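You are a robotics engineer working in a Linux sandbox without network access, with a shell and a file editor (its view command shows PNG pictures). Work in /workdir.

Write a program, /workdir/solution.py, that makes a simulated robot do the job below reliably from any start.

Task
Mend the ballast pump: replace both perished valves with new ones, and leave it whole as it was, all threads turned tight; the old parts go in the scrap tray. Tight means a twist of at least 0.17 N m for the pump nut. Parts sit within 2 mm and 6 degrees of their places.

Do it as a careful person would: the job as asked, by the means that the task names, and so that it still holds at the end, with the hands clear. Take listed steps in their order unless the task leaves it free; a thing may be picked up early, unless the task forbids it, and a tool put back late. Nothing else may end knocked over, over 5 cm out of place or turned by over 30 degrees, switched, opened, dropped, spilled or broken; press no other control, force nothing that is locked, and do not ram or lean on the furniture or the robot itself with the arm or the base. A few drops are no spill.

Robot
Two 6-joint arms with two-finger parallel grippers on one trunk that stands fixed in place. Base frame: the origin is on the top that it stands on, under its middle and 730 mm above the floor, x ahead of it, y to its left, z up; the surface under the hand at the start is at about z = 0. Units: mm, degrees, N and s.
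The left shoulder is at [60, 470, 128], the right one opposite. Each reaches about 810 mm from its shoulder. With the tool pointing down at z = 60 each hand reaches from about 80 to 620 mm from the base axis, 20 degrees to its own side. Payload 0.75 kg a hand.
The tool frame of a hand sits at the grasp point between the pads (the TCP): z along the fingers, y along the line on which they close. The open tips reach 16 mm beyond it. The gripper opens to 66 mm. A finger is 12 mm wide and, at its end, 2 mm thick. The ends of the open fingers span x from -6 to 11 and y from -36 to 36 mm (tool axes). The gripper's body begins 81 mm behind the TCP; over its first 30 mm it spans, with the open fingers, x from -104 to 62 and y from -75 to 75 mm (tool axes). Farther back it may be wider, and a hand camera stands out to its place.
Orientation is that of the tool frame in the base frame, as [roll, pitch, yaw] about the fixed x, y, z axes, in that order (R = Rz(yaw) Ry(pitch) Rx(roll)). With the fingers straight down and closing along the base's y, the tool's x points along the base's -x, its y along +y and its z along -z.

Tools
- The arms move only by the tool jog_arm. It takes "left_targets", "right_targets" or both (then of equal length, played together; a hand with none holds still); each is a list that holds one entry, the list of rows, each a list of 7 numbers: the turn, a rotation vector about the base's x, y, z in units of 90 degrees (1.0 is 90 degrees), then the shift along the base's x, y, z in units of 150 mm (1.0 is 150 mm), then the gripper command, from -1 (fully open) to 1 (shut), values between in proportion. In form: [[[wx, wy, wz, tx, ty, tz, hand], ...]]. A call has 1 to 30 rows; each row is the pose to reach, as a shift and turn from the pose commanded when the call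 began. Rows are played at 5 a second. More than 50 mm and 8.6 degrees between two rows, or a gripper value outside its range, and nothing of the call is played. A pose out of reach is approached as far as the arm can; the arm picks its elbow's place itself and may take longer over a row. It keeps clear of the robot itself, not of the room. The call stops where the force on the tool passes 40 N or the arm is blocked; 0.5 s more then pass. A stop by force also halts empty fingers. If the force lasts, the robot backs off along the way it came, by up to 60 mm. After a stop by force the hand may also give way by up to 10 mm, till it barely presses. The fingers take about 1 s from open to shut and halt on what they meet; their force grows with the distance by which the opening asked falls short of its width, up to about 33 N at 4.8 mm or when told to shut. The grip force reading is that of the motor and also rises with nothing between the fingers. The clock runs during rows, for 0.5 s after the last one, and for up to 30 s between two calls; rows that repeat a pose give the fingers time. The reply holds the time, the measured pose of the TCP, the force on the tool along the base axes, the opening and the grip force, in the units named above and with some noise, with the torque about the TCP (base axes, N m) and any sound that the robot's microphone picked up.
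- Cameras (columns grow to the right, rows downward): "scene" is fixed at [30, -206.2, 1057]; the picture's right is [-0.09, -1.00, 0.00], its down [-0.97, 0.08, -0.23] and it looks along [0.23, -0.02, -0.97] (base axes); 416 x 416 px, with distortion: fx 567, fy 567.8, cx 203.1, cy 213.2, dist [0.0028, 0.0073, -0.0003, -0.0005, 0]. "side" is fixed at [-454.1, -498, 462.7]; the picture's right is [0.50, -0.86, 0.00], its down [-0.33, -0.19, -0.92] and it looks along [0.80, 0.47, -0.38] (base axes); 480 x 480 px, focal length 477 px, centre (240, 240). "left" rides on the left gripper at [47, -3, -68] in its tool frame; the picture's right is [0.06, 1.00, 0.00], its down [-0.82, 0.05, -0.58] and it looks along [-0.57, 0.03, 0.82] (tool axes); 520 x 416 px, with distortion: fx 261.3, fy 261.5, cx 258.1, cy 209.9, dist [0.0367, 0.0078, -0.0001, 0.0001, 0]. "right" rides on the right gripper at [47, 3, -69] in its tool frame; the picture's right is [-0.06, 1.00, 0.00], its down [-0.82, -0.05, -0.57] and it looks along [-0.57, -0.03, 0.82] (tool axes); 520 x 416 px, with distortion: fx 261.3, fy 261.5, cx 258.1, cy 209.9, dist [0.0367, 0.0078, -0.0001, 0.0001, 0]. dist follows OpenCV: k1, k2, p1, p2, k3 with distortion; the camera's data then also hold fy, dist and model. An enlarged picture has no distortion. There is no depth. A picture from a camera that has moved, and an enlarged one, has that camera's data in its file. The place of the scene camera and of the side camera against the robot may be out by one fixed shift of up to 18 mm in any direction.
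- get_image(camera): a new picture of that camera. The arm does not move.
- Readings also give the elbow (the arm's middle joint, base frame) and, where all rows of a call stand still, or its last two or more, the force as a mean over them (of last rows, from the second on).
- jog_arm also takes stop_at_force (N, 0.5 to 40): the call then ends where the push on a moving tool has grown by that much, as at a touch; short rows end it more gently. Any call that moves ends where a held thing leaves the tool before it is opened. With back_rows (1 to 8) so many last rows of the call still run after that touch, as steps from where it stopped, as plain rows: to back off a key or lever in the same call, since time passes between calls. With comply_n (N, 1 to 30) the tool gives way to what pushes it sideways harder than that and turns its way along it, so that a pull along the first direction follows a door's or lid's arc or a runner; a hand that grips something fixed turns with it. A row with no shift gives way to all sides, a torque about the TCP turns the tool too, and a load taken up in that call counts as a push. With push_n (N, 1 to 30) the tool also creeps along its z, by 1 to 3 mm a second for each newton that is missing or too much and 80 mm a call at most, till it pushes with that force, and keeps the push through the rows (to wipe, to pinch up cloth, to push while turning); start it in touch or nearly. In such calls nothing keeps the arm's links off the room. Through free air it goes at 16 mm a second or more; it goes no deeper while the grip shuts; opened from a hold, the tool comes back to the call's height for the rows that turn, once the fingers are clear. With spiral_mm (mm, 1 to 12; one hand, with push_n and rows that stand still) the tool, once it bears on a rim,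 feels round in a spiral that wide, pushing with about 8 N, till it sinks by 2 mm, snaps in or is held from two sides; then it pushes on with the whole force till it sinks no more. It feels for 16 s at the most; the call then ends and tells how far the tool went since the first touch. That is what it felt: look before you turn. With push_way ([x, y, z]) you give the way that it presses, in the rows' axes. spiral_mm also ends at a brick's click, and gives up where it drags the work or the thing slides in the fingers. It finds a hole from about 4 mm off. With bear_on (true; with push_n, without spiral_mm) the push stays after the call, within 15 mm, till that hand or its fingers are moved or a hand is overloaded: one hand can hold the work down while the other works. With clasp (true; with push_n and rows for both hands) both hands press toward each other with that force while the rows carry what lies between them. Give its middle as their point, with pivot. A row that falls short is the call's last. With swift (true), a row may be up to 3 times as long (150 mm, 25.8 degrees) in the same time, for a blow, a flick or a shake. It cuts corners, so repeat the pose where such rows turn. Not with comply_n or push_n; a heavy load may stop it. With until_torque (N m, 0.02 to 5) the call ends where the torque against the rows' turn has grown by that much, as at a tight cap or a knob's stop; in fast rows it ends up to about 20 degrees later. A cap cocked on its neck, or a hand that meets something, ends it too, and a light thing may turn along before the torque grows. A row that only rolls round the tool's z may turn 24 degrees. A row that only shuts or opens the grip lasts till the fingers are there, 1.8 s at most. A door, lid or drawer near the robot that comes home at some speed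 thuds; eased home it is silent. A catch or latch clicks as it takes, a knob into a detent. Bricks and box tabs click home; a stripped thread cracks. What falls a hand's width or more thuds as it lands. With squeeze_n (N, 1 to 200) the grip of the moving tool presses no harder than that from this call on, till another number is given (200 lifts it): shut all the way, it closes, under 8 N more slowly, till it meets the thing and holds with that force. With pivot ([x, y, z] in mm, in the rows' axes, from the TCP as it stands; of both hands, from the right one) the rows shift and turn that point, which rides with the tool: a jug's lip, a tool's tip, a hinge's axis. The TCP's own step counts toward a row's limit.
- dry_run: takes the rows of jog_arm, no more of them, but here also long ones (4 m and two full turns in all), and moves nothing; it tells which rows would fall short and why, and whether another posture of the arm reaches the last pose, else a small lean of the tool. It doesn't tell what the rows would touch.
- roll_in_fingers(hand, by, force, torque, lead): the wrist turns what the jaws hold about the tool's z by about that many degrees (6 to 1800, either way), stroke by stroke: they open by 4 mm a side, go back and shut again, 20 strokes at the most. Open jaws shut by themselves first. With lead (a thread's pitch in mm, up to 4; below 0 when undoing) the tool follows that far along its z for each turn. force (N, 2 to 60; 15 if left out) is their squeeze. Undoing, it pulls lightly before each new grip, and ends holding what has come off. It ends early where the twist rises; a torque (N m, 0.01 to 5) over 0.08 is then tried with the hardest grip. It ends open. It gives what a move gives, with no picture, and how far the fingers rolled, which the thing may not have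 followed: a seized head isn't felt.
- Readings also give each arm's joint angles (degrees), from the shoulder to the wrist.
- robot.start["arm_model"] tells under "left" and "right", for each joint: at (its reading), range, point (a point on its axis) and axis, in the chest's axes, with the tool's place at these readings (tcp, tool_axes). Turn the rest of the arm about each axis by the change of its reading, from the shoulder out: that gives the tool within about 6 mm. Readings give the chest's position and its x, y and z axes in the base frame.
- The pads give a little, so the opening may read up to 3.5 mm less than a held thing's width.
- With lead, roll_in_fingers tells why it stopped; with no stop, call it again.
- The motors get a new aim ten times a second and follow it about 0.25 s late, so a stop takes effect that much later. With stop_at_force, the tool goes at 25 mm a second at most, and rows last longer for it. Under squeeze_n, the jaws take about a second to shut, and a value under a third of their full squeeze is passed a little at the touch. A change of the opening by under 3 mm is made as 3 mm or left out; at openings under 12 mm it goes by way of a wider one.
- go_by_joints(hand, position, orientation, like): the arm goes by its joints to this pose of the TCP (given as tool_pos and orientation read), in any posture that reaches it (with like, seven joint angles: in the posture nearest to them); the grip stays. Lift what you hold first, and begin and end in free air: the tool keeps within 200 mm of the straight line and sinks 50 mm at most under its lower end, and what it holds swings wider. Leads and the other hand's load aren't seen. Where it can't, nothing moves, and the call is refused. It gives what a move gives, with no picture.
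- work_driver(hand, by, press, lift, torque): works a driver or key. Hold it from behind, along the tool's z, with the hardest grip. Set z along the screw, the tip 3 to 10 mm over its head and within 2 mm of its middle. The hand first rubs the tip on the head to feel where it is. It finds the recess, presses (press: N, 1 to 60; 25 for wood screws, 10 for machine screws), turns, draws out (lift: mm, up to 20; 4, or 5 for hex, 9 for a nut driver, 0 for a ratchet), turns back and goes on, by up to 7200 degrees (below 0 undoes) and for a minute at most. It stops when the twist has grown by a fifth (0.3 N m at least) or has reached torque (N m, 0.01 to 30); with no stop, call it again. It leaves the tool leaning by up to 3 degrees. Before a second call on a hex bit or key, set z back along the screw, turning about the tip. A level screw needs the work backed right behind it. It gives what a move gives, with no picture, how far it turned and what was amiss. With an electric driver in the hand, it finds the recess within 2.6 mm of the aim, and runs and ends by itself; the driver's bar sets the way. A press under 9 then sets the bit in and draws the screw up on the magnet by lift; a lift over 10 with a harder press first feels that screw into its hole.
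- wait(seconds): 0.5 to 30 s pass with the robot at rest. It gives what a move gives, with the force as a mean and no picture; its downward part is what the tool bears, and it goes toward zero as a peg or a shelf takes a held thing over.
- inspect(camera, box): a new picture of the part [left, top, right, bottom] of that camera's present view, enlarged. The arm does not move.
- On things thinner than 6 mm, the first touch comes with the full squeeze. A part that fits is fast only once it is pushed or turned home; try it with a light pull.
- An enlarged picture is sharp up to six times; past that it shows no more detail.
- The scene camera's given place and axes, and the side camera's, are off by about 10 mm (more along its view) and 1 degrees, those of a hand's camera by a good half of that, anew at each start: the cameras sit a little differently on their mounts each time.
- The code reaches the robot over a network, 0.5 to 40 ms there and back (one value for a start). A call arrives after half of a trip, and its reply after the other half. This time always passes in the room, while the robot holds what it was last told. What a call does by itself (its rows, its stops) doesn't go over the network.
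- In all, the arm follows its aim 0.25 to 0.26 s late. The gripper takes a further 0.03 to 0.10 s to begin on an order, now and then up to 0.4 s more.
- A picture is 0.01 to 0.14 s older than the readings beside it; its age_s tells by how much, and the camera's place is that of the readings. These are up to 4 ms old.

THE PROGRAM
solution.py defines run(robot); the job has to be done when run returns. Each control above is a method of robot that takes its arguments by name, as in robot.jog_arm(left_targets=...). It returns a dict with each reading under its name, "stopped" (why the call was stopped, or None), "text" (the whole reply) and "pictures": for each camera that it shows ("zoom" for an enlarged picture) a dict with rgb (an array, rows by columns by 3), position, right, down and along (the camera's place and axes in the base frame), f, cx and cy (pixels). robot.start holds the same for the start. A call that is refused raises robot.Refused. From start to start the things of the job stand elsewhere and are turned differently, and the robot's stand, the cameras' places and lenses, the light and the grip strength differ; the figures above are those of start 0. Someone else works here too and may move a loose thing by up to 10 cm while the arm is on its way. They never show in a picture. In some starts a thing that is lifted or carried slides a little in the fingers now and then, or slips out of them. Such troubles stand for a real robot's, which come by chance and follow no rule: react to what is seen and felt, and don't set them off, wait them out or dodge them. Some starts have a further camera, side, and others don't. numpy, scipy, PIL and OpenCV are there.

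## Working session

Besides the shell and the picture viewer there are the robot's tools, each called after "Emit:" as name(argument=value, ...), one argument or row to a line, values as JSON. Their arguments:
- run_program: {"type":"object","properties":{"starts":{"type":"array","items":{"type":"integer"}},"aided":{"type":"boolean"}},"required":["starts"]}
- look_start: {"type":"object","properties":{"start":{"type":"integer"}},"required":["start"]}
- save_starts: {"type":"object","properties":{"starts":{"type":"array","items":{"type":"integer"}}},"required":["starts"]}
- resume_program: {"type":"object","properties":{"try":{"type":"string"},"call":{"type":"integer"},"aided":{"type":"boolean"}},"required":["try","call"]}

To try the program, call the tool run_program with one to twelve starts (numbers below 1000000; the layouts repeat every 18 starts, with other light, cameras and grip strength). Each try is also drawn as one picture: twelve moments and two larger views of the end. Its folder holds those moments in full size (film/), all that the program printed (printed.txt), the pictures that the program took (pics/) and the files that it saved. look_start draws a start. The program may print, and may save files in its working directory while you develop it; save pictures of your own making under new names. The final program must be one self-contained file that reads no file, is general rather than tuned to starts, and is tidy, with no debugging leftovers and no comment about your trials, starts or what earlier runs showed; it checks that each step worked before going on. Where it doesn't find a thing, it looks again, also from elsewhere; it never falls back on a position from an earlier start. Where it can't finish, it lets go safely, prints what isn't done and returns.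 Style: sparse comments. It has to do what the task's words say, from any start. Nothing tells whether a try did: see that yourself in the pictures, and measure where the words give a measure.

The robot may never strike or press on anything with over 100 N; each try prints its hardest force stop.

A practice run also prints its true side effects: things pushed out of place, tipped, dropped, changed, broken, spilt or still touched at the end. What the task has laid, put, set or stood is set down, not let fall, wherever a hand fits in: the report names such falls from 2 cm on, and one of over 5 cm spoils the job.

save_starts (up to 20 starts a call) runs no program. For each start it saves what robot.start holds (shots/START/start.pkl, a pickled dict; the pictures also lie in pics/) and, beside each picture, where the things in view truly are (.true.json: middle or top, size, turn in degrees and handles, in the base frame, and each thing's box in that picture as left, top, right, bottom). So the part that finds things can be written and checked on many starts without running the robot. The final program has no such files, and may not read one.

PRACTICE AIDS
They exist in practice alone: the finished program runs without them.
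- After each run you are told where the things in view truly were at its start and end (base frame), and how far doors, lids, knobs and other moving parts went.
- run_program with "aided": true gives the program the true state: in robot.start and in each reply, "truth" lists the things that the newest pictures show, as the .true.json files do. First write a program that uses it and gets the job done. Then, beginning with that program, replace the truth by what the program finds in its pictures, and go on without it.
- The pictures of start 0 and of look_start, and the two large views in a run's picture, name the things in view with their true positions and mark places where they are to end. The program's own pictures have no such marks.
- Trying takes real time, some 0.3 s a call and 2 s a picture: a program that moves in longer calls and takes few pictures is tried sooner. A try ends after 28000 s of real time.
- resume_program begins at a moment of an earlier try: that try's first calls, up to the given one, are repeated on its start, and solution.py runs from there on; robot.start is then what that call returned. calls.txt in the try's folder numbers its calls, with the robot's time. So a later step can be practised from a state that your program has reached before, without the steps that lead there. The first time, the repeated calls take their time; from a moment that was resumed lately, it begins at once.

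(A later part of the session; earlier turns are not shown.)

```bash
cd /workdir && cat src/a_head.py src/b_arm.py src/c_solids.py
```

```text
"""Mend the ballast pump with the right arm.

The hand camera is fitted to shape models of the fingers, the pump and its parts; every
grip and every placing is aimed by these fits and checked afterwards.
Units: mm, N and, unless a name says degrees, radians. Poses are 4 x 4 matrices.
"""
import cv2
import numpy as np
from scipy.ndimage import maximum_filter1d
from scipy.spatial.transform import Rotation

DEG = np.pi / 180


class Trouble(Exception):
    """A step did not work."""


# ---------------------------------------------------------------- geometry

def unit(v):
    return v / np.maximum(np.linalg.norm(v, axis=-1, keepdims=True), 1e-12)


def pose(shift=(0, 0, 0), turn=(0, 0, 0)):
    T = np.eye(4)
    T[:3, :3] = cv2.Rodrigues(np.array(turn, float))[0]
    T[:3, 3] = shift
    return T


def flat(x, y, z=0.0, yaw=0.0):
    return pose((x, y, z), (0, 0, yaw))


def inverse(T):
    out = np.eye(4)
    out[:3, :3] = T[:3, :3].T
    out[:3, 3] = -T[:3, :3].T @ T[:3, 3]
    return out


def carry(T, points):
    return np.asarray(points, float) @ T[:3, :3].T + T[:3, 3]


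def turn_of(R):
    return Rotation.from_matrix(R[:3, :3]).as_rotvec()


def six(T):
    return np.r_[T[:3, 3], turn_of(T)]


def gap(A, B):
    """Shift and turn from pose A to pose B, in the axes that both are given in."""
    return np.r_[B[:3, 3] - A[:3, 3], turn_of(B[:3, :3] @ A[:3, :3].T)]


def nudged(T, step):
    out = pose(T[:3, 3] + step[:3], step[3:])
    out[:3, :3] = out[:3, :3] @ T[:3, :3]
    return out


def shifted(T, x=0.0, y=0.0, z=0.0):
    return pose((x, y, z)) @ T


def yaw_of(T):
    return np.arctan2(T[1, 0], T[0, 0])


def level(T, z=0.0):
    return flat(T[0, 3], T[1, 3], z, yaw_of(T))


def tilt_of(T):
    return np.arccos(np.clip(abs(T[2, 2]), 0, 1))


def lies_flat(T):
    return tilt_of(T) < 3 * DEG and T[2, 3] < 3.5


def apart(A, B):
    return np.linalg.norm(A[:2, 3] - B[:2, 3])


def wrap(angle, period=2 * np.pi):
    return (angle + period / 2) % period - period / 2


def downward(x, y, z, yaw):
    """Tool pose with the fingers down; yaw is the heading of the camera's side of the hand."""
    return flat(x, y, z, yaw) @ np.diag([1.0, -1, -1, 1])


def spread(mm, degrees):
    return np.r_[np.broadcast_to(mm, 3), np.broadcast_to(degrees, 3) * DEG]


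def lattice(*axes):
    return np.stack(np.meshgrid(*axes, indexing="ij"), -1).reshape(-1, len(axes)).astype(float)


def best_first(scored):
    return sorted(scored, key=lambda item: -item[0])


def linearised(function, x):
    value = function(x)
    return value, np.stack([function(x + d) - value for d in np.eye(len(x)) * 1e-5], 1) / 1e-5


# ---------------------------------------------------------------- the arm

JOINTS = [0, 1, 3, 4, 5, 6]
FRICTION = np.array([0.12, 0.95, 0.28, 0.04, 0.08, 0.08]) * DEG
LEAN = pose((-0.57, 0.31, 0), (-0.19 * DEG, -0.26 * DEG, 0))
OPEN = 66.0


class Arm:
    """One arm, moved along straight lines with the joints' friction allowed for."""

    def __init__(self, robot, side):
        self.robot, self.side = robot, side
        model = robot.start["arm_model"][side]
        axes = np.array(robot.start["chest axes"], float).T
        chest = pose(robot.start["chest position"], turn_of(axes))
        self.points = carry(chest, np.array(model["point"])[JOINTS])
        self.axes = unit(np.array(model["axis"], float)[JOINTS]) @ chest[:3, :3].T
        self.rest = np.array(model["at"], float)[JOINTS] * DEG
        self.limits = np.array(model["range"], float)[JOINTS] * DEG
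        self.tool = chest @ pose(model["tcp"], turn_of(np.array(model["tool_axes"], float).T))
        self.offsets = np.zeros(6)
        self.opening = OPEN
        self.read(robot.start)
        self.aim = self.solve(downward(*self.pose[:3, 3], yaw_of(self.pose)) @ LEAN, self.q)
        self.sag = self.q - self.aim

    def chain(self, q):
        T, columns = np.eye(4), []
        for point, axis, angle in zip(self.points, self.axes, q - self.rest):
            columns.append((carry(T, point), T[:3, :3] @ axis))
            link = pose(turn=axis * angle)
            link[:3, 3] = point - link[:3, :3] @ point
            T = T @ link
        T = T @ self.tool
        points, axes = map(np.array, zip(*columns))
        return T, np.c_[np.cross(axes, T[:3, 3] - points), axes].T

    def solve(self, T, q):
        for _ in range(30):
            now, slope = self.chain(q)
            step = np.linalg.lstsq(slope, gap(now, T), rcond=None)[0]
            q = q + step * min(1, 0.4 / max(abs(step).max(), 1e-9))
            if abs(step).max() < 1e-5:
                return q
        raise Trouble("a pose is out of reach")

    def read(self, reply):
        def value(name):
            return np.array(reply[f"{self.side}_{name}"], float)

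        q = value("joint angles")[JOINTS] * DEG
        told = pose(value("tool_pos"), Rotation.from_euler("xyz", value("orientation"), degrees=True).as_rotvec())
        now, slope = self.chain(q)
        weight = 1 / spread(0.08, 0.05)
        rows = np.vstack([slope * weight[:, None], np.eye(6) / (0.05 * DEG)])
        self.q = q + np.linalg.lstsq(rows, np.r_[gap(now, told) * weight, np.zeros(6)], rcond=None)[0]
        self.force, self.twist = value("wrist_force"), -told[:3, 2] @ value("moment")
        self.width, self.squeeze = float(value("width")), float(value("gripper_force"))
        self.reply = reply

    @property
    def pose(self):
        return self.chain(self.q + self.offsets)[0]

    def line(self, target, step, start=None):
        """Joint angles along the straight way to target; the wrist rolls the way that its range allows."""
        q = self.q + self.offsets if start is None else start
        start = self.chain(q)[0]
        heading = [np.arctan2(*(T[:2, 3] - self.points[0, :2])[::-1]) for T in (start, target)]
        swing = wrap(heading[1] - heading[0])
        sense = np.sign(self.chain(q)[1][5, 5])
        roll = wrap(q[5] + sense * (yaw_of(target) - yaw_of(start) - swing)) - q[5]
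        spin = sense * roll + swing
        rest = gap(nudged(start, np.r_[0, 0, 0, 0, 0, spin]), target)
        n = int(max(1, np.ceil(np.linalg.norm(rest[:3]) / step),
                    np.ceil((abs(spin) + np.linalg.norm(rest[3:])) / (7 * DEG))))
        way = []
        for share in np.arange(1, n + 1) / n:
            q = self.solve(nudged(nudged(start, np.r_[0, 0, 0, 0, 0, spin * share]), rest * share), q)
            way.append(q)
        return way

    def reaches(self, target, margin=6 * DEG):
        try:
            q = self.line(target, 80)[-1] - self.offsets
        except Trouble:
            return False
        return bool(((q > self.limits[:, 0] + margin) & (q < self.limits[:, 1] - margin)).all())

    def attainable(self, target):
        """target, drawn toward the shoulder as far as it takes to reach it."""
        inward = unit(self.points[0, :2] - target[:2, 3])
        for pull in range(0, 200, 10):
            near = shifted(target, *(inward * pull))
            if self.reaches(near, 10 * DEG):
                return near
        raise Trouble("a pose is out of reach")

    def play(self, way, hold=2, free=True, **options):
        """Follow joint angles; each joint is led by its friction in the direction that it moves."""
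        aim, last, sense, aims = self.aim, self.q, np.zeros(6), []
        for q in way:
            q = np.clip(q - self.offsets, self.limits[:, 0] + 2 * DEG, self.limits[:, 1] - 2 * DEG)
            moves = abs(q - last) > 0.03 * DEG
            sense, last = np.where(moves, np.sign(q - last), sense), np.where(moves, q, last)
            aim = np.where(moves, q - self.sag + sense * FRICTION, aim)
            aims.append(aim)
        before = self.q
        stopped = self.jog(aims + aims[-1:] * hold, **options)
        if free and hold and not stopped:
            lag = self.q - self.aim
            slid = (self.q - before) * sense > 0.15 * DEG
            self.sag = np.where(slid, lag + sense * FRICTION, np.clip(self.sag, lag - FRICTION, lag + FRICTION))
        return stopped

    def jog(self, aims, **options):
        origin, *poses = [self.chain(aim)[0] @ inverse(LEAN) for aim in (self.aim, *aims)]
        steps, grip = [gap(origin, T) for T in poses], 1 - 2 * self.opening / OPEN
        rows = [[*map(float, step[3:] / (90 * DEG)), *map(float, step[:3] / 150), grip] for step in steps]
        self.read(self.robot.jog_arm(**{f"{self.side}_targets": [rows]}, **options))
        stopped = self.reply["stopped"]
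        self.aim = self.solve(self.chain(self.q)[0] @ LEAN, self.q) if stopped else aims[-1]
        return stopped

    def move(self, *targets, step=30.0, hold=2, **options):
        way = []
        for target in targets:
            way += self.line(target, step, way[-1] if way else None)
        while way:
            part, way = way[:26], way[26:]
            stopped = self.play(part, 0 if way else hold, **options)
            if stopped:
                return stopped
        return None

    def settle(self, target, within=0.5, tries=6):
        """Move in free air until the tool is within so many mm sideways."""
        for _ in range(tries):
            miss = gap(self.pose, target)
            if (np.hypot(*miss[:2]) < within and abs(miss[2]) < 2.5 * within
                    and np.linalg.norm(miss[3:]) < max(within, 0.5) * DEG):
                return True
            if self.move(target) or self.force[2] > 12:
                return False
        return False

    def roll(self, angle, step=22 * DEG, **options):
        """Turn the last joint alone, to this angle; the others are told to stay where they are."""
        still, change = self.q - self.sag, np.r_[np.zeros(5), angle - self.q[5]]
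        n = int(abs(change[5]) / step) + 1
        return self.jog([still + change * min(k, n) / n for k in range(n + 2)], **options)

    def grip(self, opening):
        self.opening = float(np.clip(opening, 0, OPEN))
        self.jog([self.q - self.sag] * 3)


# ---------------------------------------------------------------- solids

class Solid:
    """A box, or a cylinder along its own z, that is painted in one colour."""

    def __init__(self, paint, half, at, round_=False, traced=True):
        self.paint, self.half, self.at, self.round, self.traced = paint, half, at, round_, traced

    def depth(self, eye, rays):
        """How far along each ray the solid begins."""
        eye, rays = carry(inverse(self.at), eye), rays @ self.at[:3, :3]
        rays = np.where(abs(rays) < 1e-9, 1e-9, rays)
        a, b = (-self.half - eye) / rays, (self.half - eye) / rays
        near, far = np.minimum(a, b), np.maximum(a, b)
        if self.round:
            qa = (rays[:, :2] ** 2).sum(1)
            qb = rays[:, :2] @ eye[:2]
            disc = qb ** 2 - qa * (eye[:2] @ eye[:2] - self.half[0] ** 2)
            root = np.sqrt(np.maximum(disc, 0))
            enter = np.where(disc > 0, np.maximum(near[:, 2], (-qb - root) / qa), np.inf)
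            leave = np.minimum(far[:, 2], (-qb + root) / qa)
        else:
            enter, leave = near.max(1), far.min(1)
        return np.where((enter <= leave) & (enter > 0), enter, np.inf)

    def distance(self, points):
        """Signed distance of points from the surface."""
        points = carry(inverse(self.at), points)
        beyond = abs(points) - self.half
        if self.round:
            beyond = np.stack([np.hypot(points[..., 0], points[..., 1]) - self.half[0], beyond[..., 2]], -1)
        return np.linalg.norm(np.maximum(beyond, 0), axis=-1) + np.minimum(beyond.max(-1), 0)

    def outline(self, eye, step):
        """Points, tangents and outward normals of the outline seen from eye."""
        eye = carry(inverse(self.at), eye)
        points, tangents = self.rims(eye, step) if self.round else self.edges(eye, step)
        normals = unit(np.cross(tangents, points - eye))
        normals *= np.sign((normals * points).sum(1))[:, None]
        return carry(self.at, points), tangents @ self.at[:3, :3].T, normals @ self.at[:3, :3].T

    def edges(self, eye, step):
        """The level edges of a box, short of its rounded corners."""
        points, tangents = [np.zeros((0, 3))], [np.zeros((0, 3))]
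        for k in (0, 1):
            reach = self.half[k] - 3
            n = int(min(2 * reach / step, 40))
            for side, end in ((1, 1), (1, -1), (-1, 1), (-1, -1)):
                if n > 0 and (side * eye[1 - k] > self.half[1 - k]) != (end * eye[2] > self.half[2]):
                    p = np.tile(self.half * (side, side, end), (n, 1))
                    p[:, k] = ((np.arange(n) + 0.5) * 2 / n - 1) * reach
                    points.append(p)
                    tangents.append(np.tile(np.eye(3)[k], (n, 1)))
        return np.vstack(points), np.vstack(tangents)

    def rims(self, eye, step):
        radius, _, height = self.half
        n = int(np.clip(2 * np.pi * radius / step, 16, 48))
        angle = np.arange(n) * 2 * np.pi / n
        out = np.c_[np.cos(angle), np.sin(angle), np.zeros(n)]
        points, tangents = [], []
        for end in (1, -1):
            keep = (out @ eye > radius) != (end * eye[2] > height)
            points.append(out[keep] * radius + (0, 0, end * height))
            tangents.append(np.cross([0, 0, 1], out[keep]))
        off = np.hypot(*eye[:2])
        n = int(min(2 * height * off / np.linalg.norm(eye) / step, 20))
        if n and off > radius:
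            z = ((np.arange(n) + 0.5) * 2 / n - 1) * height
            for side in (1, -1):
                a = np.arctan2(eye[1], eye[0]) + side * np.arccos(radius / off)
                points.append(np.c_[np.full(n, np.cos(a) * radius), np.full(n, np.sin(a) * radius), z])
                tangents.append(np.tile([0.0, 0, 1], (n, 1)))
        return np.vstack(points), np.vstack(tangents)


def block(paint, x, y, z, at=np.eye(4), **more):
    low, high = np.array([x, y, z], float).T
    return Solid(paint, (high - low) / 2, at @ pose((high + low) / 2), **more)


def rod(paint, x, y, radius, z, **more):
    return block(paint, (x - radius, x + radius), (y - radius, y + radius), z, round_=True, **more)


def moved(shape, T):
    return [Solid(s.paint, s.half, T @ s.at, s.round, s.traced) for s in shape]


def cast(solids, eye, rays):
    """Index of the solid that each ray meets first (-1: none)."""
    depths = [solid.depth(eye, rays.reshape(-1, 3)) for solid in solids]
    return (np.argmin([np.full(rays[..., 0].size, 1e9), *depths], 0) - 1).reshape(rays.shape[:-1])


def distance(solids, points):
    return np.min([solid.distance(points) for solid in solids], 0)


def grown(shape, by):
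    return [Solid(s.paint, s.half + by, s.at, s.round) for s in shape]


def corners(shape):
    return np.vstack([carry(solid.at, lattice(*[(-h, h) for h in solid.half])) for solid in shape])


def top_of(solid):
    return solid.at[2, 3] + abs(solid.at[2, :3]) @ solid.half


# Log brightness, log red/green and log blue/green, each against the mat's.
PAINTS = {
    "mat": (0, 0, 0), "wood": (-0.17, 0.33, -0.14), "black": (-1.0, 0.18, 0.1), "hole": (-1.9, 0.15, 0.1),
    "green": (-0.73, -0.58, -0.2), "white": (0.21, 0.18, 0.1), "steel": (0, 0.15, 0.15),
    "brass": (-0.2, 0.26, -0.22), "orange": (-0.5, 0.92, -0.5), "red": (-0.44, 0.9, 0.07),
    "brown": (-1.0, 0.41, -0.04),
}

ALONG_X = pose(turn=(0, np.pi / 2, 0))
STUDS, SOCKETS = (-45.0, 45.0), (-17.0, 17.0)
STUD_TOP, BODY_TOP = 101.0, 45.0


def holes(places, radius, z):
    return [rod("hole", 0, y, radius, (z - 0.05, z + 0.05)) for y in places]


def valve(paint):
    return [rod(paint, 0, 0, 7.9, (0, 15.6)), block(paint, (-2, 2), (-3.2, 3.2), (15.6, 23), traced=False)]


# The pump's frame lies on the bench between the studs, with x toward the motor.
PUMP = [block("wood", (-34.3, 81.2), (-65.7, 65.7), (0, 8.8)),
        block("black", (-22.5, 22.5), (-55.5, 55.5), (8.8, 42), traced=False),
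        block("black", (-23, 23), (-56, 56), (42, BODY_TOP)),
        rod("steel", 0, 0, 16, (20, 72), at=pose((0, 0, 26)) @ ALONG_X, traced=False),
        *[rod("steel", 0, y, 3, (BODY_TOP, STUD_TOP), traced=False) for y in STUDS]]
PLATE = [block("green", (-21, 21), (-55, 55), (0, 14)), *holes(SOCKETS, 5, 14), *holes(STUDS, 3.5, 14),
         *holes(SOCKETS, 8.5, 0)]
HEAD = [block("white", (-21, 21), (-55, 55), (0, 22)), *holes(STUDS, 3.5, 22), *holes(SOCKETS, 6, 0),
        *[rod("brass", 0, y, 4, (-39, -21), at=pose((0, 0, 11)) @ ALONG_X, traced=False) for y in SOCKETS]]
BAR = [block("steel", (-10, 10), (-55, 55), (0, 9))]
NUT = [rod("brass", 0, 0, 12, (1.2, 12.2))]
TRAY = [block("red", (-55, 55), (-42.5, 42.5), (0, 4)),
        *[block("red", (x - 3, x + 3), (-42.5, 42.5), (4, 22)) for x in (-52, 52)],
        *[block("red", (-55, 55), (y - 3, y + 3), (4, 22)) for y in (-39.5, 39.5)]]
ROBOT = [rod("black", 0, 0, 55, (0, 60)), rod("black", 0, 0, 42, (0, 220)),
         rod("black", 60, -470, 130, (0, 25)), rod("black", 60, -470, 90, (0, 260))]
```

```bash
cd /workdir && cat src/d_sight.py src/e_room.py
```

```text
# ---------------------------------------------------------------- pictures

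def tint(rgb):
    r, g, b = np.moveaxis(np.log(rgb + 6.0), -1, 0)
    return np.stack([(r + g + b) / 3, r - g, b - g], -1)


def mat_tint(pictures):
    """The commonest greenish tint."""
    tints = np.vstack([tint(picture.soft[::4, ::4]).reshape(-1, 3) for picture in pictures])
    tints = tints[(tints[:, 1] + tints[:, 2] < -0.12) & (tints[:, 0] > 3.8)]
    if len(tints) < 100:
        raise Trouble("the mat is not in view")
    centre = np.median(tints, 0)
    for width in (0.15, 0.08, 0.04):
        weight = np.exp(-((tints - centre)[:, 1:] ** 2).sum(1) / width ** 2)
        centre = weight @ tints / weight.sum()
    return centre


def resemblance(tints, paint):
    """From 0 to 1: how like the paint these tints are."""
    mean = np.array(PAINTS[paint])
    width = np.r_[0.7, 0.05 + 0.2 * abs(mean[1:])]
    return np.exp(-(((tints - mean) / width) ** 2).sum(-1) / 2)


def colour_step(inside, outside):
    """Weights that turn the change of tint across an edge into 1, and the weight of any brightness step."""
    if {inside, outside} == {"steel", "white"}:
        return np.zeros(3), 3.0
    change = np.subtract(PAINTS[outside], PAINTS[inside])
    weighted = change * (0.15, 1, 1)
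    return weighted / (weighted @ change), 0.0


class Picture:
    def __init__(self, data):
        self.soft = cv2.GaussianBlur(np.asarray(data["rgb"], np.float32), (0, 0), 0.6)
        self.size = np.array(self.soft.shape[1::-1])
        self.focal = np.array([data["f"], data.get("fy", data["f"])], float)
        self.centre = np.array([data["cx"], data["cy"]], float)
        self.k = np.asarray(data.get("dist", np.zeros(5)), float)[:2]
        self.camera = pose(data["position"], turn_of(np.c_[data["right"], data["down"], data["along"]]))
        self.mat = np.zeros(3)
        self.wedges = []

    @property
    def eye(self):
        return self.camera[:3, 3]

    def pixels(self, points):
        points = carry(inverse(self.camera), points)
        x = points[..., :2] / np.maximum(points[..., 2:], 1e-3)
        r2 = np.minimum((x ** 2).sum(-1, keepdims=True), 9)
        return x * (1 + self.k[0] * r2 + self.k[1] * r2 ** 2) * self.focal + self.centre

    def rays(self, pixels):
        x = bent = (np.asarray(pixels, float) - self.centre) / self.focal
        for _ in range(4):
            r2 = (x ** 2).sum(-1, keepdims=True)
            x = bent / (1 + self.k[0] * r2 + self.k[1] * r2 ** 2)
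        return unit(np.concatenate([x, np.ones_like(x[..., :1])], -1)) @ self.camera[:3, :3].T

    def ground(self, pixels, z):
        """Where the pixels' rays come down to height z."""
        rays = self.rays(pixels)
        return self.eye + rays * (z - self.eye[2]) / np.minimum(rays[..., 2:], -0.05)

    def colours(self, pixels):
        at = np.clip(pixels - 0.5, -1, 2000).astype(np.float32).reshape(len(pixels), -1, 2)
        found = cv2.remap(self.soft, at[..., 0], at[..., 1], cv2.INTER_LINEAR, borderMode=cv2.BORDER_REPLICATE)
        return found.reshape(*pixels.shape[:-1], 3)

    def tints(self, pixels):
        return tint(self.colours(pixels)) - self.mat

    def clear(self, pixels, margin=4.0):
        """Which pixels lie inside the picture and off the fingers."""
        ok = ((pixels > margin) & (pixels < self.size - margin)).all(-1)
        rays = self.rays(np.clip(pixels, 0, self.size)) @ self.camera[:3, :3]
        for planes in self.wedges:
            ok &= (rays @ planes.T).max(-1) > margin / self.focal[0]
        return ok


class Trace:
    """The visible outline of a shape in a picture, with the colour step expected across it."""

    def __init__(self, picture, shape, T, others):
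        solids, found = moved(shape, T), []
        for k, solid in enumerate(solids):
            if solid.traced:
                step = 4 * np.linalg.norm(solid.at[:3, 3] - picture.eye) / picture.focal[0]
                p, t, n = solid.outline(picture.eye, step)
                found.append([p, t, n, np.full(len(p), k)])
        p, t, n, owner = map(np.concatenate, zip(*found))
        at = picture.pixels(p)
        along = unit(picture.pixels(p + 0.1 * t) - at)
        normal = np.c_[along[:, 1], -along[:, 0]]
        normal *= np.sign(((picture.pixels(p + 0.1 * n) - at) * normal).sum(1))[:, None]
        keep = picture.clear(at)
        p, at, normal, owner = p[keep], at[keep], normal[keep], owner[keep]

        solids += list(others)
        probes = at[:, None] + np.array([-3, -1.2, 1.2, 3])[:, None] * normal[:, None]
        met = cast(solids, picture.eye, picture.rays(probes))
        seen = np.array([solid.paint for solid in solids] + ["mat"])[met]
        keep = ((met[:, 1] == owner) & (seen[:, 0] == seen[:, 1]) & (seen[:, 2] == seen[:, 3])
                & (seen[:, 1] != seen[:, 2]))
        self.points, self.at, self.normal = carry(inverse(T), p[keep]), at[keep], normal[keep]
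        steps = [colour_step(*sides) for sides in seen[keep, 1:3]]
        self.step = np.array([step[0] for step in steps]).reshape(-1, 3)
        self.loose = np.array([step[1] for step in steps])

    def response(self, change):
        """How well changes of tint (one row per outline point) match the expected step."""
        return np.einsum("nkc,nc->nk", change, self.step) + self.loose[:, None] * abs(change[..., 0])

    def slide(self, picture, reach):
        """The shift in the picture, within reach pixels, that best lays the outline on edges."""
        shifts = lattice(*[np.arange(-reach, reach + 0.1, 1.0 if reach < 15 else 2.0)] * 2)
        at, side = self.at[:, None] + shifts, 2.5 * self.normal[:, None]
        score = np.clip(self.response(picture.tints(at + side) - picture.tints(at - side)), 0, 0.7).mean(0)
        return shifts[np.argmax(score - 0.02 * (shifts ** 2).sum(1) / reach ** 2)]

    def offsets(self, picture, reach):
        """Distance along each normal to the edge found there, and the strength of that edge."""
        steps = np.arange(-2 * reach - 6, 2 * reach + 7) / 2
        colours = picture.colours(self.at[:, None] + steps[:, None] * self.normal[:, None])
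        tints = tint(colours)
        response = self.response(tints[:, 9:-3] - tints[:, 3:-9])
        best = np.argmax(np.minimum(response, 0.8 + 0.2 * response) * (1 - 0.4 * (steps[6:-6] / reach) ** 2), 1)
        rows = np.arange(len(best))
        strength = np.where((best > 0) & (best < 4 * reach), response[rows, best], 0)
        window = colours[rows[:, None], best[:, None] + np.arange(2, 11)]
        span = window[:, -1] - window[:, 0]
        share = np.einsum("nkc,nc->nk", window - window[:, :1], span) / ((span ** 2).sum(1)[:, None] + 1)
        return steps[best + 6] + 2.25 - np.clip(share, 0, 1).sum(1) / 2, strength


class Fit:
    """The pose of a shape that lays its outline on the picture's edges.

    slack is the uncertainty of guess along and about the shape's own axes; count is the
    number of outline points that found their edge, and share their part of all."""

    def __init__(self, picture, shape, guess, slack, others=(), reach=8):
        self.pose, self.share, self.count = guess, 0.0, 0
        self.guess, self.prior = guess, np.diag(1 / slack ** 2)
        for span in (reach, 6, 4, 3, 3) if reach > 6 else (reach, 3, 3):
            trace = self.trace = Trace(picture, shape, self.pose, others)
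            if len(trace.at) < 8:
                return
            if span > 6:
                offsets = trace.normal @ trace.slide(picture, reach)
                self.settle(picture, offsets, np.ones(len(offsets)), 3 + abs(offsets).max(), stiff=True)
            else:
                offsets, strength = trace.offsets(picture, span)
                weight = np.clip((strength - 0.12) / 0.4, 0, 1)
                miss = self.settle(picture, offsets, weight, max(span / 4, 0.6))
        self.good = (weight > 0.1) & (abs(miss) < 1.0)
        self.share, self.count = self.good.mean(), int(self.good.sum())

    def settle(self, picture, offsets, weight, width, stiff=False):
        trace = self.trace
        aim = (trace.at * trace.normal).sum(1) + offsets
        noise = 0.35 * np.sqrt(1 + len(aim) / 30)
        prior = self.prior + (np.diag(1 / spread(1e3, 1.0) ** 2) if stiff else 0)

        def misses(step):
            points = carry(self.pose @ pose(step[:3], step[3:]), trace.points)
            return (picture.pixels(points) * trace.normal).sum(1) - aim

        for scale in (3, 3, 1, 1, 1, 1):
            miss, slope = linearised(misses, np.zeros(6))
            w = weight / (1 + (miss / (scale * width)) ** 2) ** 2 / noise ** 2
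            pull = (slope.T * w) @ miss + prior @ six(inverse(self.guess) @ self.pose)
            step = -np.linalg.solve((slope.T * w) @ slope + prior, pull)
            self.pose = self.pose @ pose(step[:3], step[3:])
        return misses(np.zeros(6))


def likeness(picture, shape, T, others=(), reach=0.0):
    """How well the colours agree with the shape at T, shifted by up to reach mm; and that shifted pose."""
    solids = moved(shape, T)
    box = picture.pixels(corners(solids))
    low, high = np.clip([box.min(0), box.max(0)], 0, picture.size)
    margin = 2 + 0.12 * (high - low).max()
    pixels = lattice(*np.linspace(low - margin, high + margin, 26).T)
    pixels = pixels[picture.clear(pixels)]
    met = cast(solids + list(others), picture.eye, picture.rays(pixels))
    own = (met >= 0) & (met < len(solids))
    if own.sum() < 25:
        return 0.0, T
    middle = solids[0].at[:3, 3]
    moves = lattice(*[np.linspace(-reach, reach, 11 if reach else 1)] * 2, [0])
    tints = picture.tints(pixels[:, None] + picture.pixels(middle + moves) - picture.pixels(middle))
    paints = np.array([solid.paint for solid in solids])[met[own]]
    names, counts = np.unique(paints[paints != "hole"], return_counts=True)
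    inside = [resemblance(tints[own][paints == name], name).mean(0) for name in names]
    score = np.average(inside, 0, np.sqrt(counts))
    if (met < 0).any():
        score -= resemblance(tints[met < 0], solids[0].paint).mean(0)
    return score.max(), shifted(T, *moves[score.argmax()])


def sightings(picture, shape, rests, others=()):
    """Poses in which the shape may stand in the picture, each with its likeness.

    rests are the poses to try, at the origin, the likelier first. They are moved to each patch of the
    shape's main colour that the other solids do not account for, on top of what lies under it."""
    main, middle = shape[0], (rests[0] @ shape[0].at)[:3, 3]
    pixels = lattice(*[np.arange(n) + 0.5 for n in picture.size[::-1]])[:, ::-1].reshape(*picture.size[::-1], 2)
    tints = picture.tints(pixels)
    mask = (resemblance(tints, main.paint) > 0.3) & picture.clear(pixels, 1)
    alike = [solid for solid in others if resemblance(np.array(PAINTS[solid.paint]), main.paint) > 0.2]
    mask[mask] = cast(grown(alike, 4), picture.eye, picture.rays(pixels[mask])) < 0
    mask = cv2.morphologyEx(mask.astype(np.uint8), cv2.MORPH_OPEN, np.ones((2, 2)))
    _, labels, stats, centres = cv2.connectedComponentsWithStats(mask)
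    size = np.ptp(corners(shape), axis=0)
    found = []
    for label in range(1, len(stats)):
        place = picture.ground(centres[label] + 0.5, middle[2])
        scale = picture.focal[0] / np.linalg.norm(place - picture.eye)
        if not (0.15 < stats[label, 4] / (size[0] * size[1] * scale ** 2) < 5 and in_reach(place)):
            continue
        patch = (labels == label).astype(np.uint8)
        border = cv2.dilate(patch, np.ones((13, 13))) > cv2.dilate(patch, np.ones((5, 5)))
        known = cast(others, picture.eye, picture.rays(pixels[border])) >= 0
        if np.maximum(resemblance(tints[border], "mat"), known).mean() < 0.15:
            continue
        for solid in others:
            over = picture.ground(centres[label] + 0.5, top_of(solid) + middle[2])
            if place[2] < over[2] < 110 and solid.distance(over - (0, 0, middle[2] + 1)) < 0:
                place = over
        scored = [likeness(picture, shape, shifted(rest, *(place - carry(rest, main.at[:3, 3]))), others,
                           0.25 * size.max()) for rest in rests]
        found.append(scored[np.argmax([score - 0.03 * k / len(rests) for k, (score, _) in enumerate(scored)])])
    return found


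def ridge_turn(picture, T):
    """How far the duckbill of the valve at T is turned from the y axis, in an enlarged picture."""
    wedge = np.array([(x * half, y * 3.2, z) for half, z in ((3.2, 16.5), (0.65, 23))
                      for x, y in ((1, 1), (-1, 1), (-1, -1), (1, -1))])
    edges = np.array([pair for k in range(4) for pair in ((k, (k + 1) % 4), (k + 4, (k + 1) % 4 + 4), (k, k + 4))])
    scale = picture.focal[0] / np.linalg.norm(picture.eye - T[:3, 3])
    shifts = lattice(*[np.linspace(-0.5, 0.5, 9) * scale] * 2)
    turns, scores = np.arange(-90, 90, 1.5) * DEG, []
    for turn in turns:
        start, end = picture.pixels(carry(T @ flat(0, 0, 0, turn), wedge))[edges.T]
        at = start[:, None] + np.linspace(0.1, 0.9, 12)[:, None] * (end - start)[:, None]
        at = (at[:, :, None] + shifts).reshape(len(edges), -1, 2)
        side = 2 * unit(end - start)[:, None, ::-1] * (1, -1)
        step = (picture.tints(at + side) - picture.tints(at - side))[..., 0].reshape(len(edges), 12, -1)
        scores.append((np.linalg.norm(end - start, axis=1) @ np.sqrt(abs(step.mean(1)))).max())
    return turns[np.argmax(scores)]


def in_reach(point):
    return -90 < point[0] < 520 and -480 < point[1] < 160


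# ---------------------------------------------------------------- the hand

def finger_edges(width):
    """For each finger, the corners of its outline as the hand camera sees it, in tool axes."""
    y = width / 2 - 0.12
    points = np.array([(15.5, y + 17.9, -20), (8.3, y + 1.8, 16), (8.3, y, 16), (-1.6, y, 16), (-19.8, y + 5.1, -34)])
    return [points * (1, -1, 1), points]


def finger_wedges(mount, width):
    wedges = []
    for points in finger_edges(width):
        seen = carry(inverse(mount), points)
        planes = unit(np.cross(seen[:-1], seen[1:]))
        wedges.append(planes * -np.sign(planes @ seen.mean(0))[:, None])
    return wedges


def hull(opening):
    """Points on the underside of the hand, in tool axes."""
    levels = [(16, (-2, 9), 2), (6, (-6, 11), 6.5), (-6, (-10, 2, 13), 12), (-20, (-15, 0, 16), 18),
              (-40, (-22, 0, 20), 27), (-60, (-25, 0, 23), 35)]
    finger = np.vstack([lattice(xs, opening / 2 + np.array([1.6 - z / 10, out]), [z]) for z, xs, out in levels])
    body = lattice(np.linspace(-104, 62, 14), np.linspace(-75, 75, 13), [-81])
    return np.vstack([finger, finger * (1, -1, 1), body, lattice((35, 60), (-18, 0, 24), [-60])])


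def fit_mount(pictures, width, nominal):
    """The hand camera's pose on the tool, from the outline of the fingers in its pictures."""
    def outline(error):
        pictures[0].camera = nudged(nominal, error)
        points, normals = [], []
        for sign, edge in zip((-1, 1), finger_edges(width)):
            for k, n in ((0, 30), (2, 8), (3, 30)):
                share = np.linspace(0.06, 0.94, n)[:, None] + np.array([0, 0.01])[:, None, None]
                at, ahead = pictures[0].pixels(edge[k] + share * (edge[k + 1] - edge[k]))
                points.append(at)
                normals.append(unit(ahead - at)[:, ::-1] * (-sign, sign))
        return np.vstack(points), np.vstack(normals)

    slack, error = spread(6, 0.5), np.zeros(6)
    for reach in (45, 30, 16, 8, 4, 2, 2):
        at, normal = outline(error)
        steps = np.arange(-2 * reach - 6, 2 * reach + 7) / 2
        across = at[:, None] + steps[:, None] * normal[:, None]
        grey = np.median([picture.colours(across).mean(-1) for picture in pictures], 0)
        rise = np.log(grey[:, 10:-2] + 8) - np.log(grey[:, 2:-10] + 8)
        best = rise.argmax(1)
        window = np.take_along_axis(grey, best[:, None] + np.arange(1, 12), 1)
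        share = (window - window[:, :1]) / np.maximum(window[:, -1:] - window[:, :1], 1)
        edge = at + normal * (steps[best + 6] + 2.75 - np.clip(share, 0, 1).sum(1) / 2)[:, None]
        ok = (rise.max(1) > 0.3) & ((edge > 5) & (edge < pictures[0].size - 5)).all(1)
        for scale in (2.0, 1.0, 0.4, 0.2):
            miss, slope = linearised(lambda e: ((outline(e)[0] - edge) * normal).sum(1)[ok], error)
            w = 4 / (1 + (miss / (scale * reach)) ** 2) ** 2
            error = error - np.linalg.solve((slope.T * w) @ slope + np.diag(slack ** -2.0),
                                            (slope.T * w) @ miss + error / slack ** 2)
    if (abs(miss) < 0.8).sum() < 0.5 * len(at):
        raise Trouble("the fingers are not seen clearly")
    return nudged(nominal, error)


class Eye:
    """The hand camera; its pictures are placed by the arm's joint angles."""

    def __init__(self, robot, arm):
        self.robot, self.arm = robot, arm
        self.mount = inverse(arm.pose) @ Picture(robot.start["pictures"][arm.side]).camera
        self.mat = np.zeros(3)

    def look(self, box=None):
        side = self.arm.side
        if box is None:
            picture = Picture(self.robot.get_image(camera=side)["pictures"][side])
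        else:
            picture = Picture(self.robot.inspect(camera=side, box=box)["pictures"]["zoom"])
        picture.q, picture.width = self.arm.q, self.arm.width
        return self.register(picture)

    def register(self, picture):
        picture.camera = self.arm.chain(picture.q + self.arm.offsets)[0] @ self.mount
        picture.wedges, picture.mat = finger_wedges(self.mount, picture.width), self.mat
        return picture

    def calibrate(self, views, guess):
        """Find the joints' offsets, and the pose of a thing on the bench, from views of that thing.

        A view holds the joint angles and the thing's pose in the camera's axes."""
        def misses(x):
            rows = [x[:6] / (np.array([1, 0.5, 0.5, 2, 2, 3]) * DEG)]
            for q, seen in views:
                found = self.arm.chain(q + x[:6])[0] @ self.mount @ seen
                noise = spread(0.6, 0.15) * max(1, np.linalg.norm(seen[:3, 3]) / 280) ** 2
                rows.append(six(inverse(found) @ flat(x[6], x[7], 0, x[8])) / noise)
            return np.concatenate(rows)

        x = np.r_[self.arm.offsets, guess[:2, 3], yaw_of(guess)]
        for turn in range(8):
            miss, slope = linearised(misses, x)
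            weight = 1 / np.sqrt(1 + (miss / 3) ** 2 * (turn > 1))
            x = x - np.linalg.lstsq(slope * weight[:, None], miss * weight, rcond=None)[0]
        self.arm.offsets = x[:6]
        return flat(x[6], x[7], 0, x[8])


# ---------------------------------------------------------------- the bench

class Bench:
    """A map of the bare mat. Elsewhere stands something unknown, the taller the wider it is."""

    CELL = 4.0

    def __init__(self):
        axes = np.arange(-140, 560, self.CELL), np.arange(-520, 200, self.CELL)
        self.cells = lattice(*axes, [0]).reshape(*map(len, axes), 3)
        self.bare = np.zeros(self.cells.shape[:2], bool)
        self.edge = np.zeros(self.bare.shape)

    def note(self, picture, known, clear_only=False):
        """Enter what the picture shows beside the known solids."""
        rays, pixels = unit(self.cells - picture.eye), picture.pixels(self.cells)
        seen = picture.clear(pixels, 8) & (rays[..., 2] < -0.6)
        seen[seen] = cast(grown(known, 5), picture.eye, rays[seen]) < 0
        mat = resemblance(picture.tints(pixels), "mat") > 0.12
        self.bare = self.bare | seen & mat if clear_only else np.where(seen, mat, self.bare)
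        self.bare |= np.min([distance(known, self.cells + (0, 0, z)) for z in (5, 70)], 0) < 12
        wide = cv2.erode(self.bare.astype(np.uint8), np.ones((5, 5)))
        labels = cv2.connectedComponents(wide, connectivity=4)[1]
        main = labels == np.bincount(labels[labels > 0], minlength=2).argmax()
        bare = self.bare & (cv2.dilate(main.astype(np.uint8), np.ones((7, 7))) > 0)
        taken = cv2.morphologyEx((~bare).astype(np.uint8), cv2.MORPH_OPEN, np.ones((3, 3)))
        outside, inside = (cv2.distanceTransform(mask, cv2.DIST_L2, 5) for mask in (1 - taken, taken))
        self.edge = np.clip(outside - inside, -100, 100) * self.CELL

    def sample(self, field, points):
        index = np.rint((points[..., :2] - self.cells[0, 0, :2]) / self.CELL).astype(int)
        return field[np.clip(index[..., 0], 0, len(field) - 1), np.clip(index[..., 1], 0, field.shape[1] - 1)]

    def clearance(self, points, known):
        edge = self.sample(self.edge, points)
        unknown = np.maximum(edge, 0.35 * (points[..., 2] - 20 + 2.7 * edge))
        return np.minimum(unknown, distance(known, points))

    def relief(self, known):
        """The height of what may stand on or near each cell."""
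        top = 23 + 2.7 * np.maximum(6 - self.edge, 0)
        for solid in known:
            if top_of(solid) > 23:
                near = solid.distance(self.cells + (0, 0, solid.at[2, 3])) < 10
                top[near] = np.maximum(top[near], top_of(solid))
        return top

    def room_for(self, points, yaws, places, known):
        """The least clearance of the points when turned by each yaw and moved to each place."""
        least, levels = np.inf, np.floor(points[:, 2] / 4) * 4
        for z in np.unique(levels):
            field = self.clearance(self.cells + (0, 0, z), known)
            turned = np.array([carry(flat(0, 0, 0, yaw), points[levels == z]) for yaw in yaws])
            least = np.minimum(least, self.sample(field, turned[:, None] + places[:, None]).min(-1))
        return least


# ---------------------------------------------------------------- the parts

ACROSS = -90 * DEG
STANCES = {"upright": (0, 0, 0), "on edge": (0, 90, 0), "on its side": (-90, 0, 0), "upside down": (180, 0, 0)}


class Part:
    """A loose thing. It is on the "bench", the "pump", the "tray" or in the "hand"; at is its pose there.

    seat is its pose on the pump, grip the height of the pads over its base and entry the height
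    of its base where it meets stud or socket."""

    def __init__(self, name, form, seat=None, grip=0.0, entry=STUD_TOP, pad=3.3):
        self.name, self.form, self.seat, self.upright_grip, self.entry = name, form, seat, grip, entry
        self.pads = pose((pad, 0, 11))
        self.stances = ["upright", "on its side" if form[0].round else "on edge"][:1 + (seat is not None)]
        self.on, self.at = "pump", seat
        self.frame = self.gripped = None
        self.lay("upright")

    def lay(self, stance):
        """From now on the part's axes are those in which it rests in this stance."""
        self.stance, self.upright, self.spot = stance, stance == "upright", None
        turn = pose(turn=np.array(STANCES[stance]) * DEG)
        box = corners(moved(self.form[:1], turn))
        self.size = np.ptp(box, axis=0)
        self.shape, self.grip = self.form, self.upright_grip
        if not self.upright:
            self.shape = moved(self.form, shifted(turn, *(self.size * (0, 0, 0.5) - box.mean(0))))
            self.grip = max(self.size[2] - 10, self.size[2] / 2 + 1)
        self.round = self.form[0].round and stance != "on its side"
        self.width = self.size[0] - 0.8
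        self.opening = self.width + (12 if self.round else 16)

    @property
    def depth(self):
        return self.entry - self.seat[2, 3]

    def grasp(self, heading, lean=0.0, along=0.0):
        """The tool's pose on the part, in the part's axes."""
        middle = downward(0, along, self.grip + 5 * abs(np.sin(lean)), heading)
        return middle @ pose(turn=(0, lean, 0)) @ inverse(self.pads)

    def tipping(self):
        """The tool's poses for taking a fallen part and for letting it go past its tipping point,
        and the pose in which the part then comes to rest."""
        if self.form[0].round:
            grasp, turn, rest = self.grasp(ACROSS, 34 * DEG), (78 * DEG, 0, 0), np.eye(4)
        else:
            grasp, turn, rest = self.grasp(ACROSS), (0, -40 * DEG, 0), flat(-0.9 * self.grip, 0)
        return grasp, nudged(grasp @ self.pads, np.r_[0, 0, 0, turn]) @ inverse(self.pads), rest

    def footprint(self, z=6.0):
        box = corners(self.shape)
        return lattice(*[np.linspace(low, high, int((high - low) / 10) + 2)
                         for low, high in zip(box.min(0)[:2], box.max(0)[:2])], [z])
```

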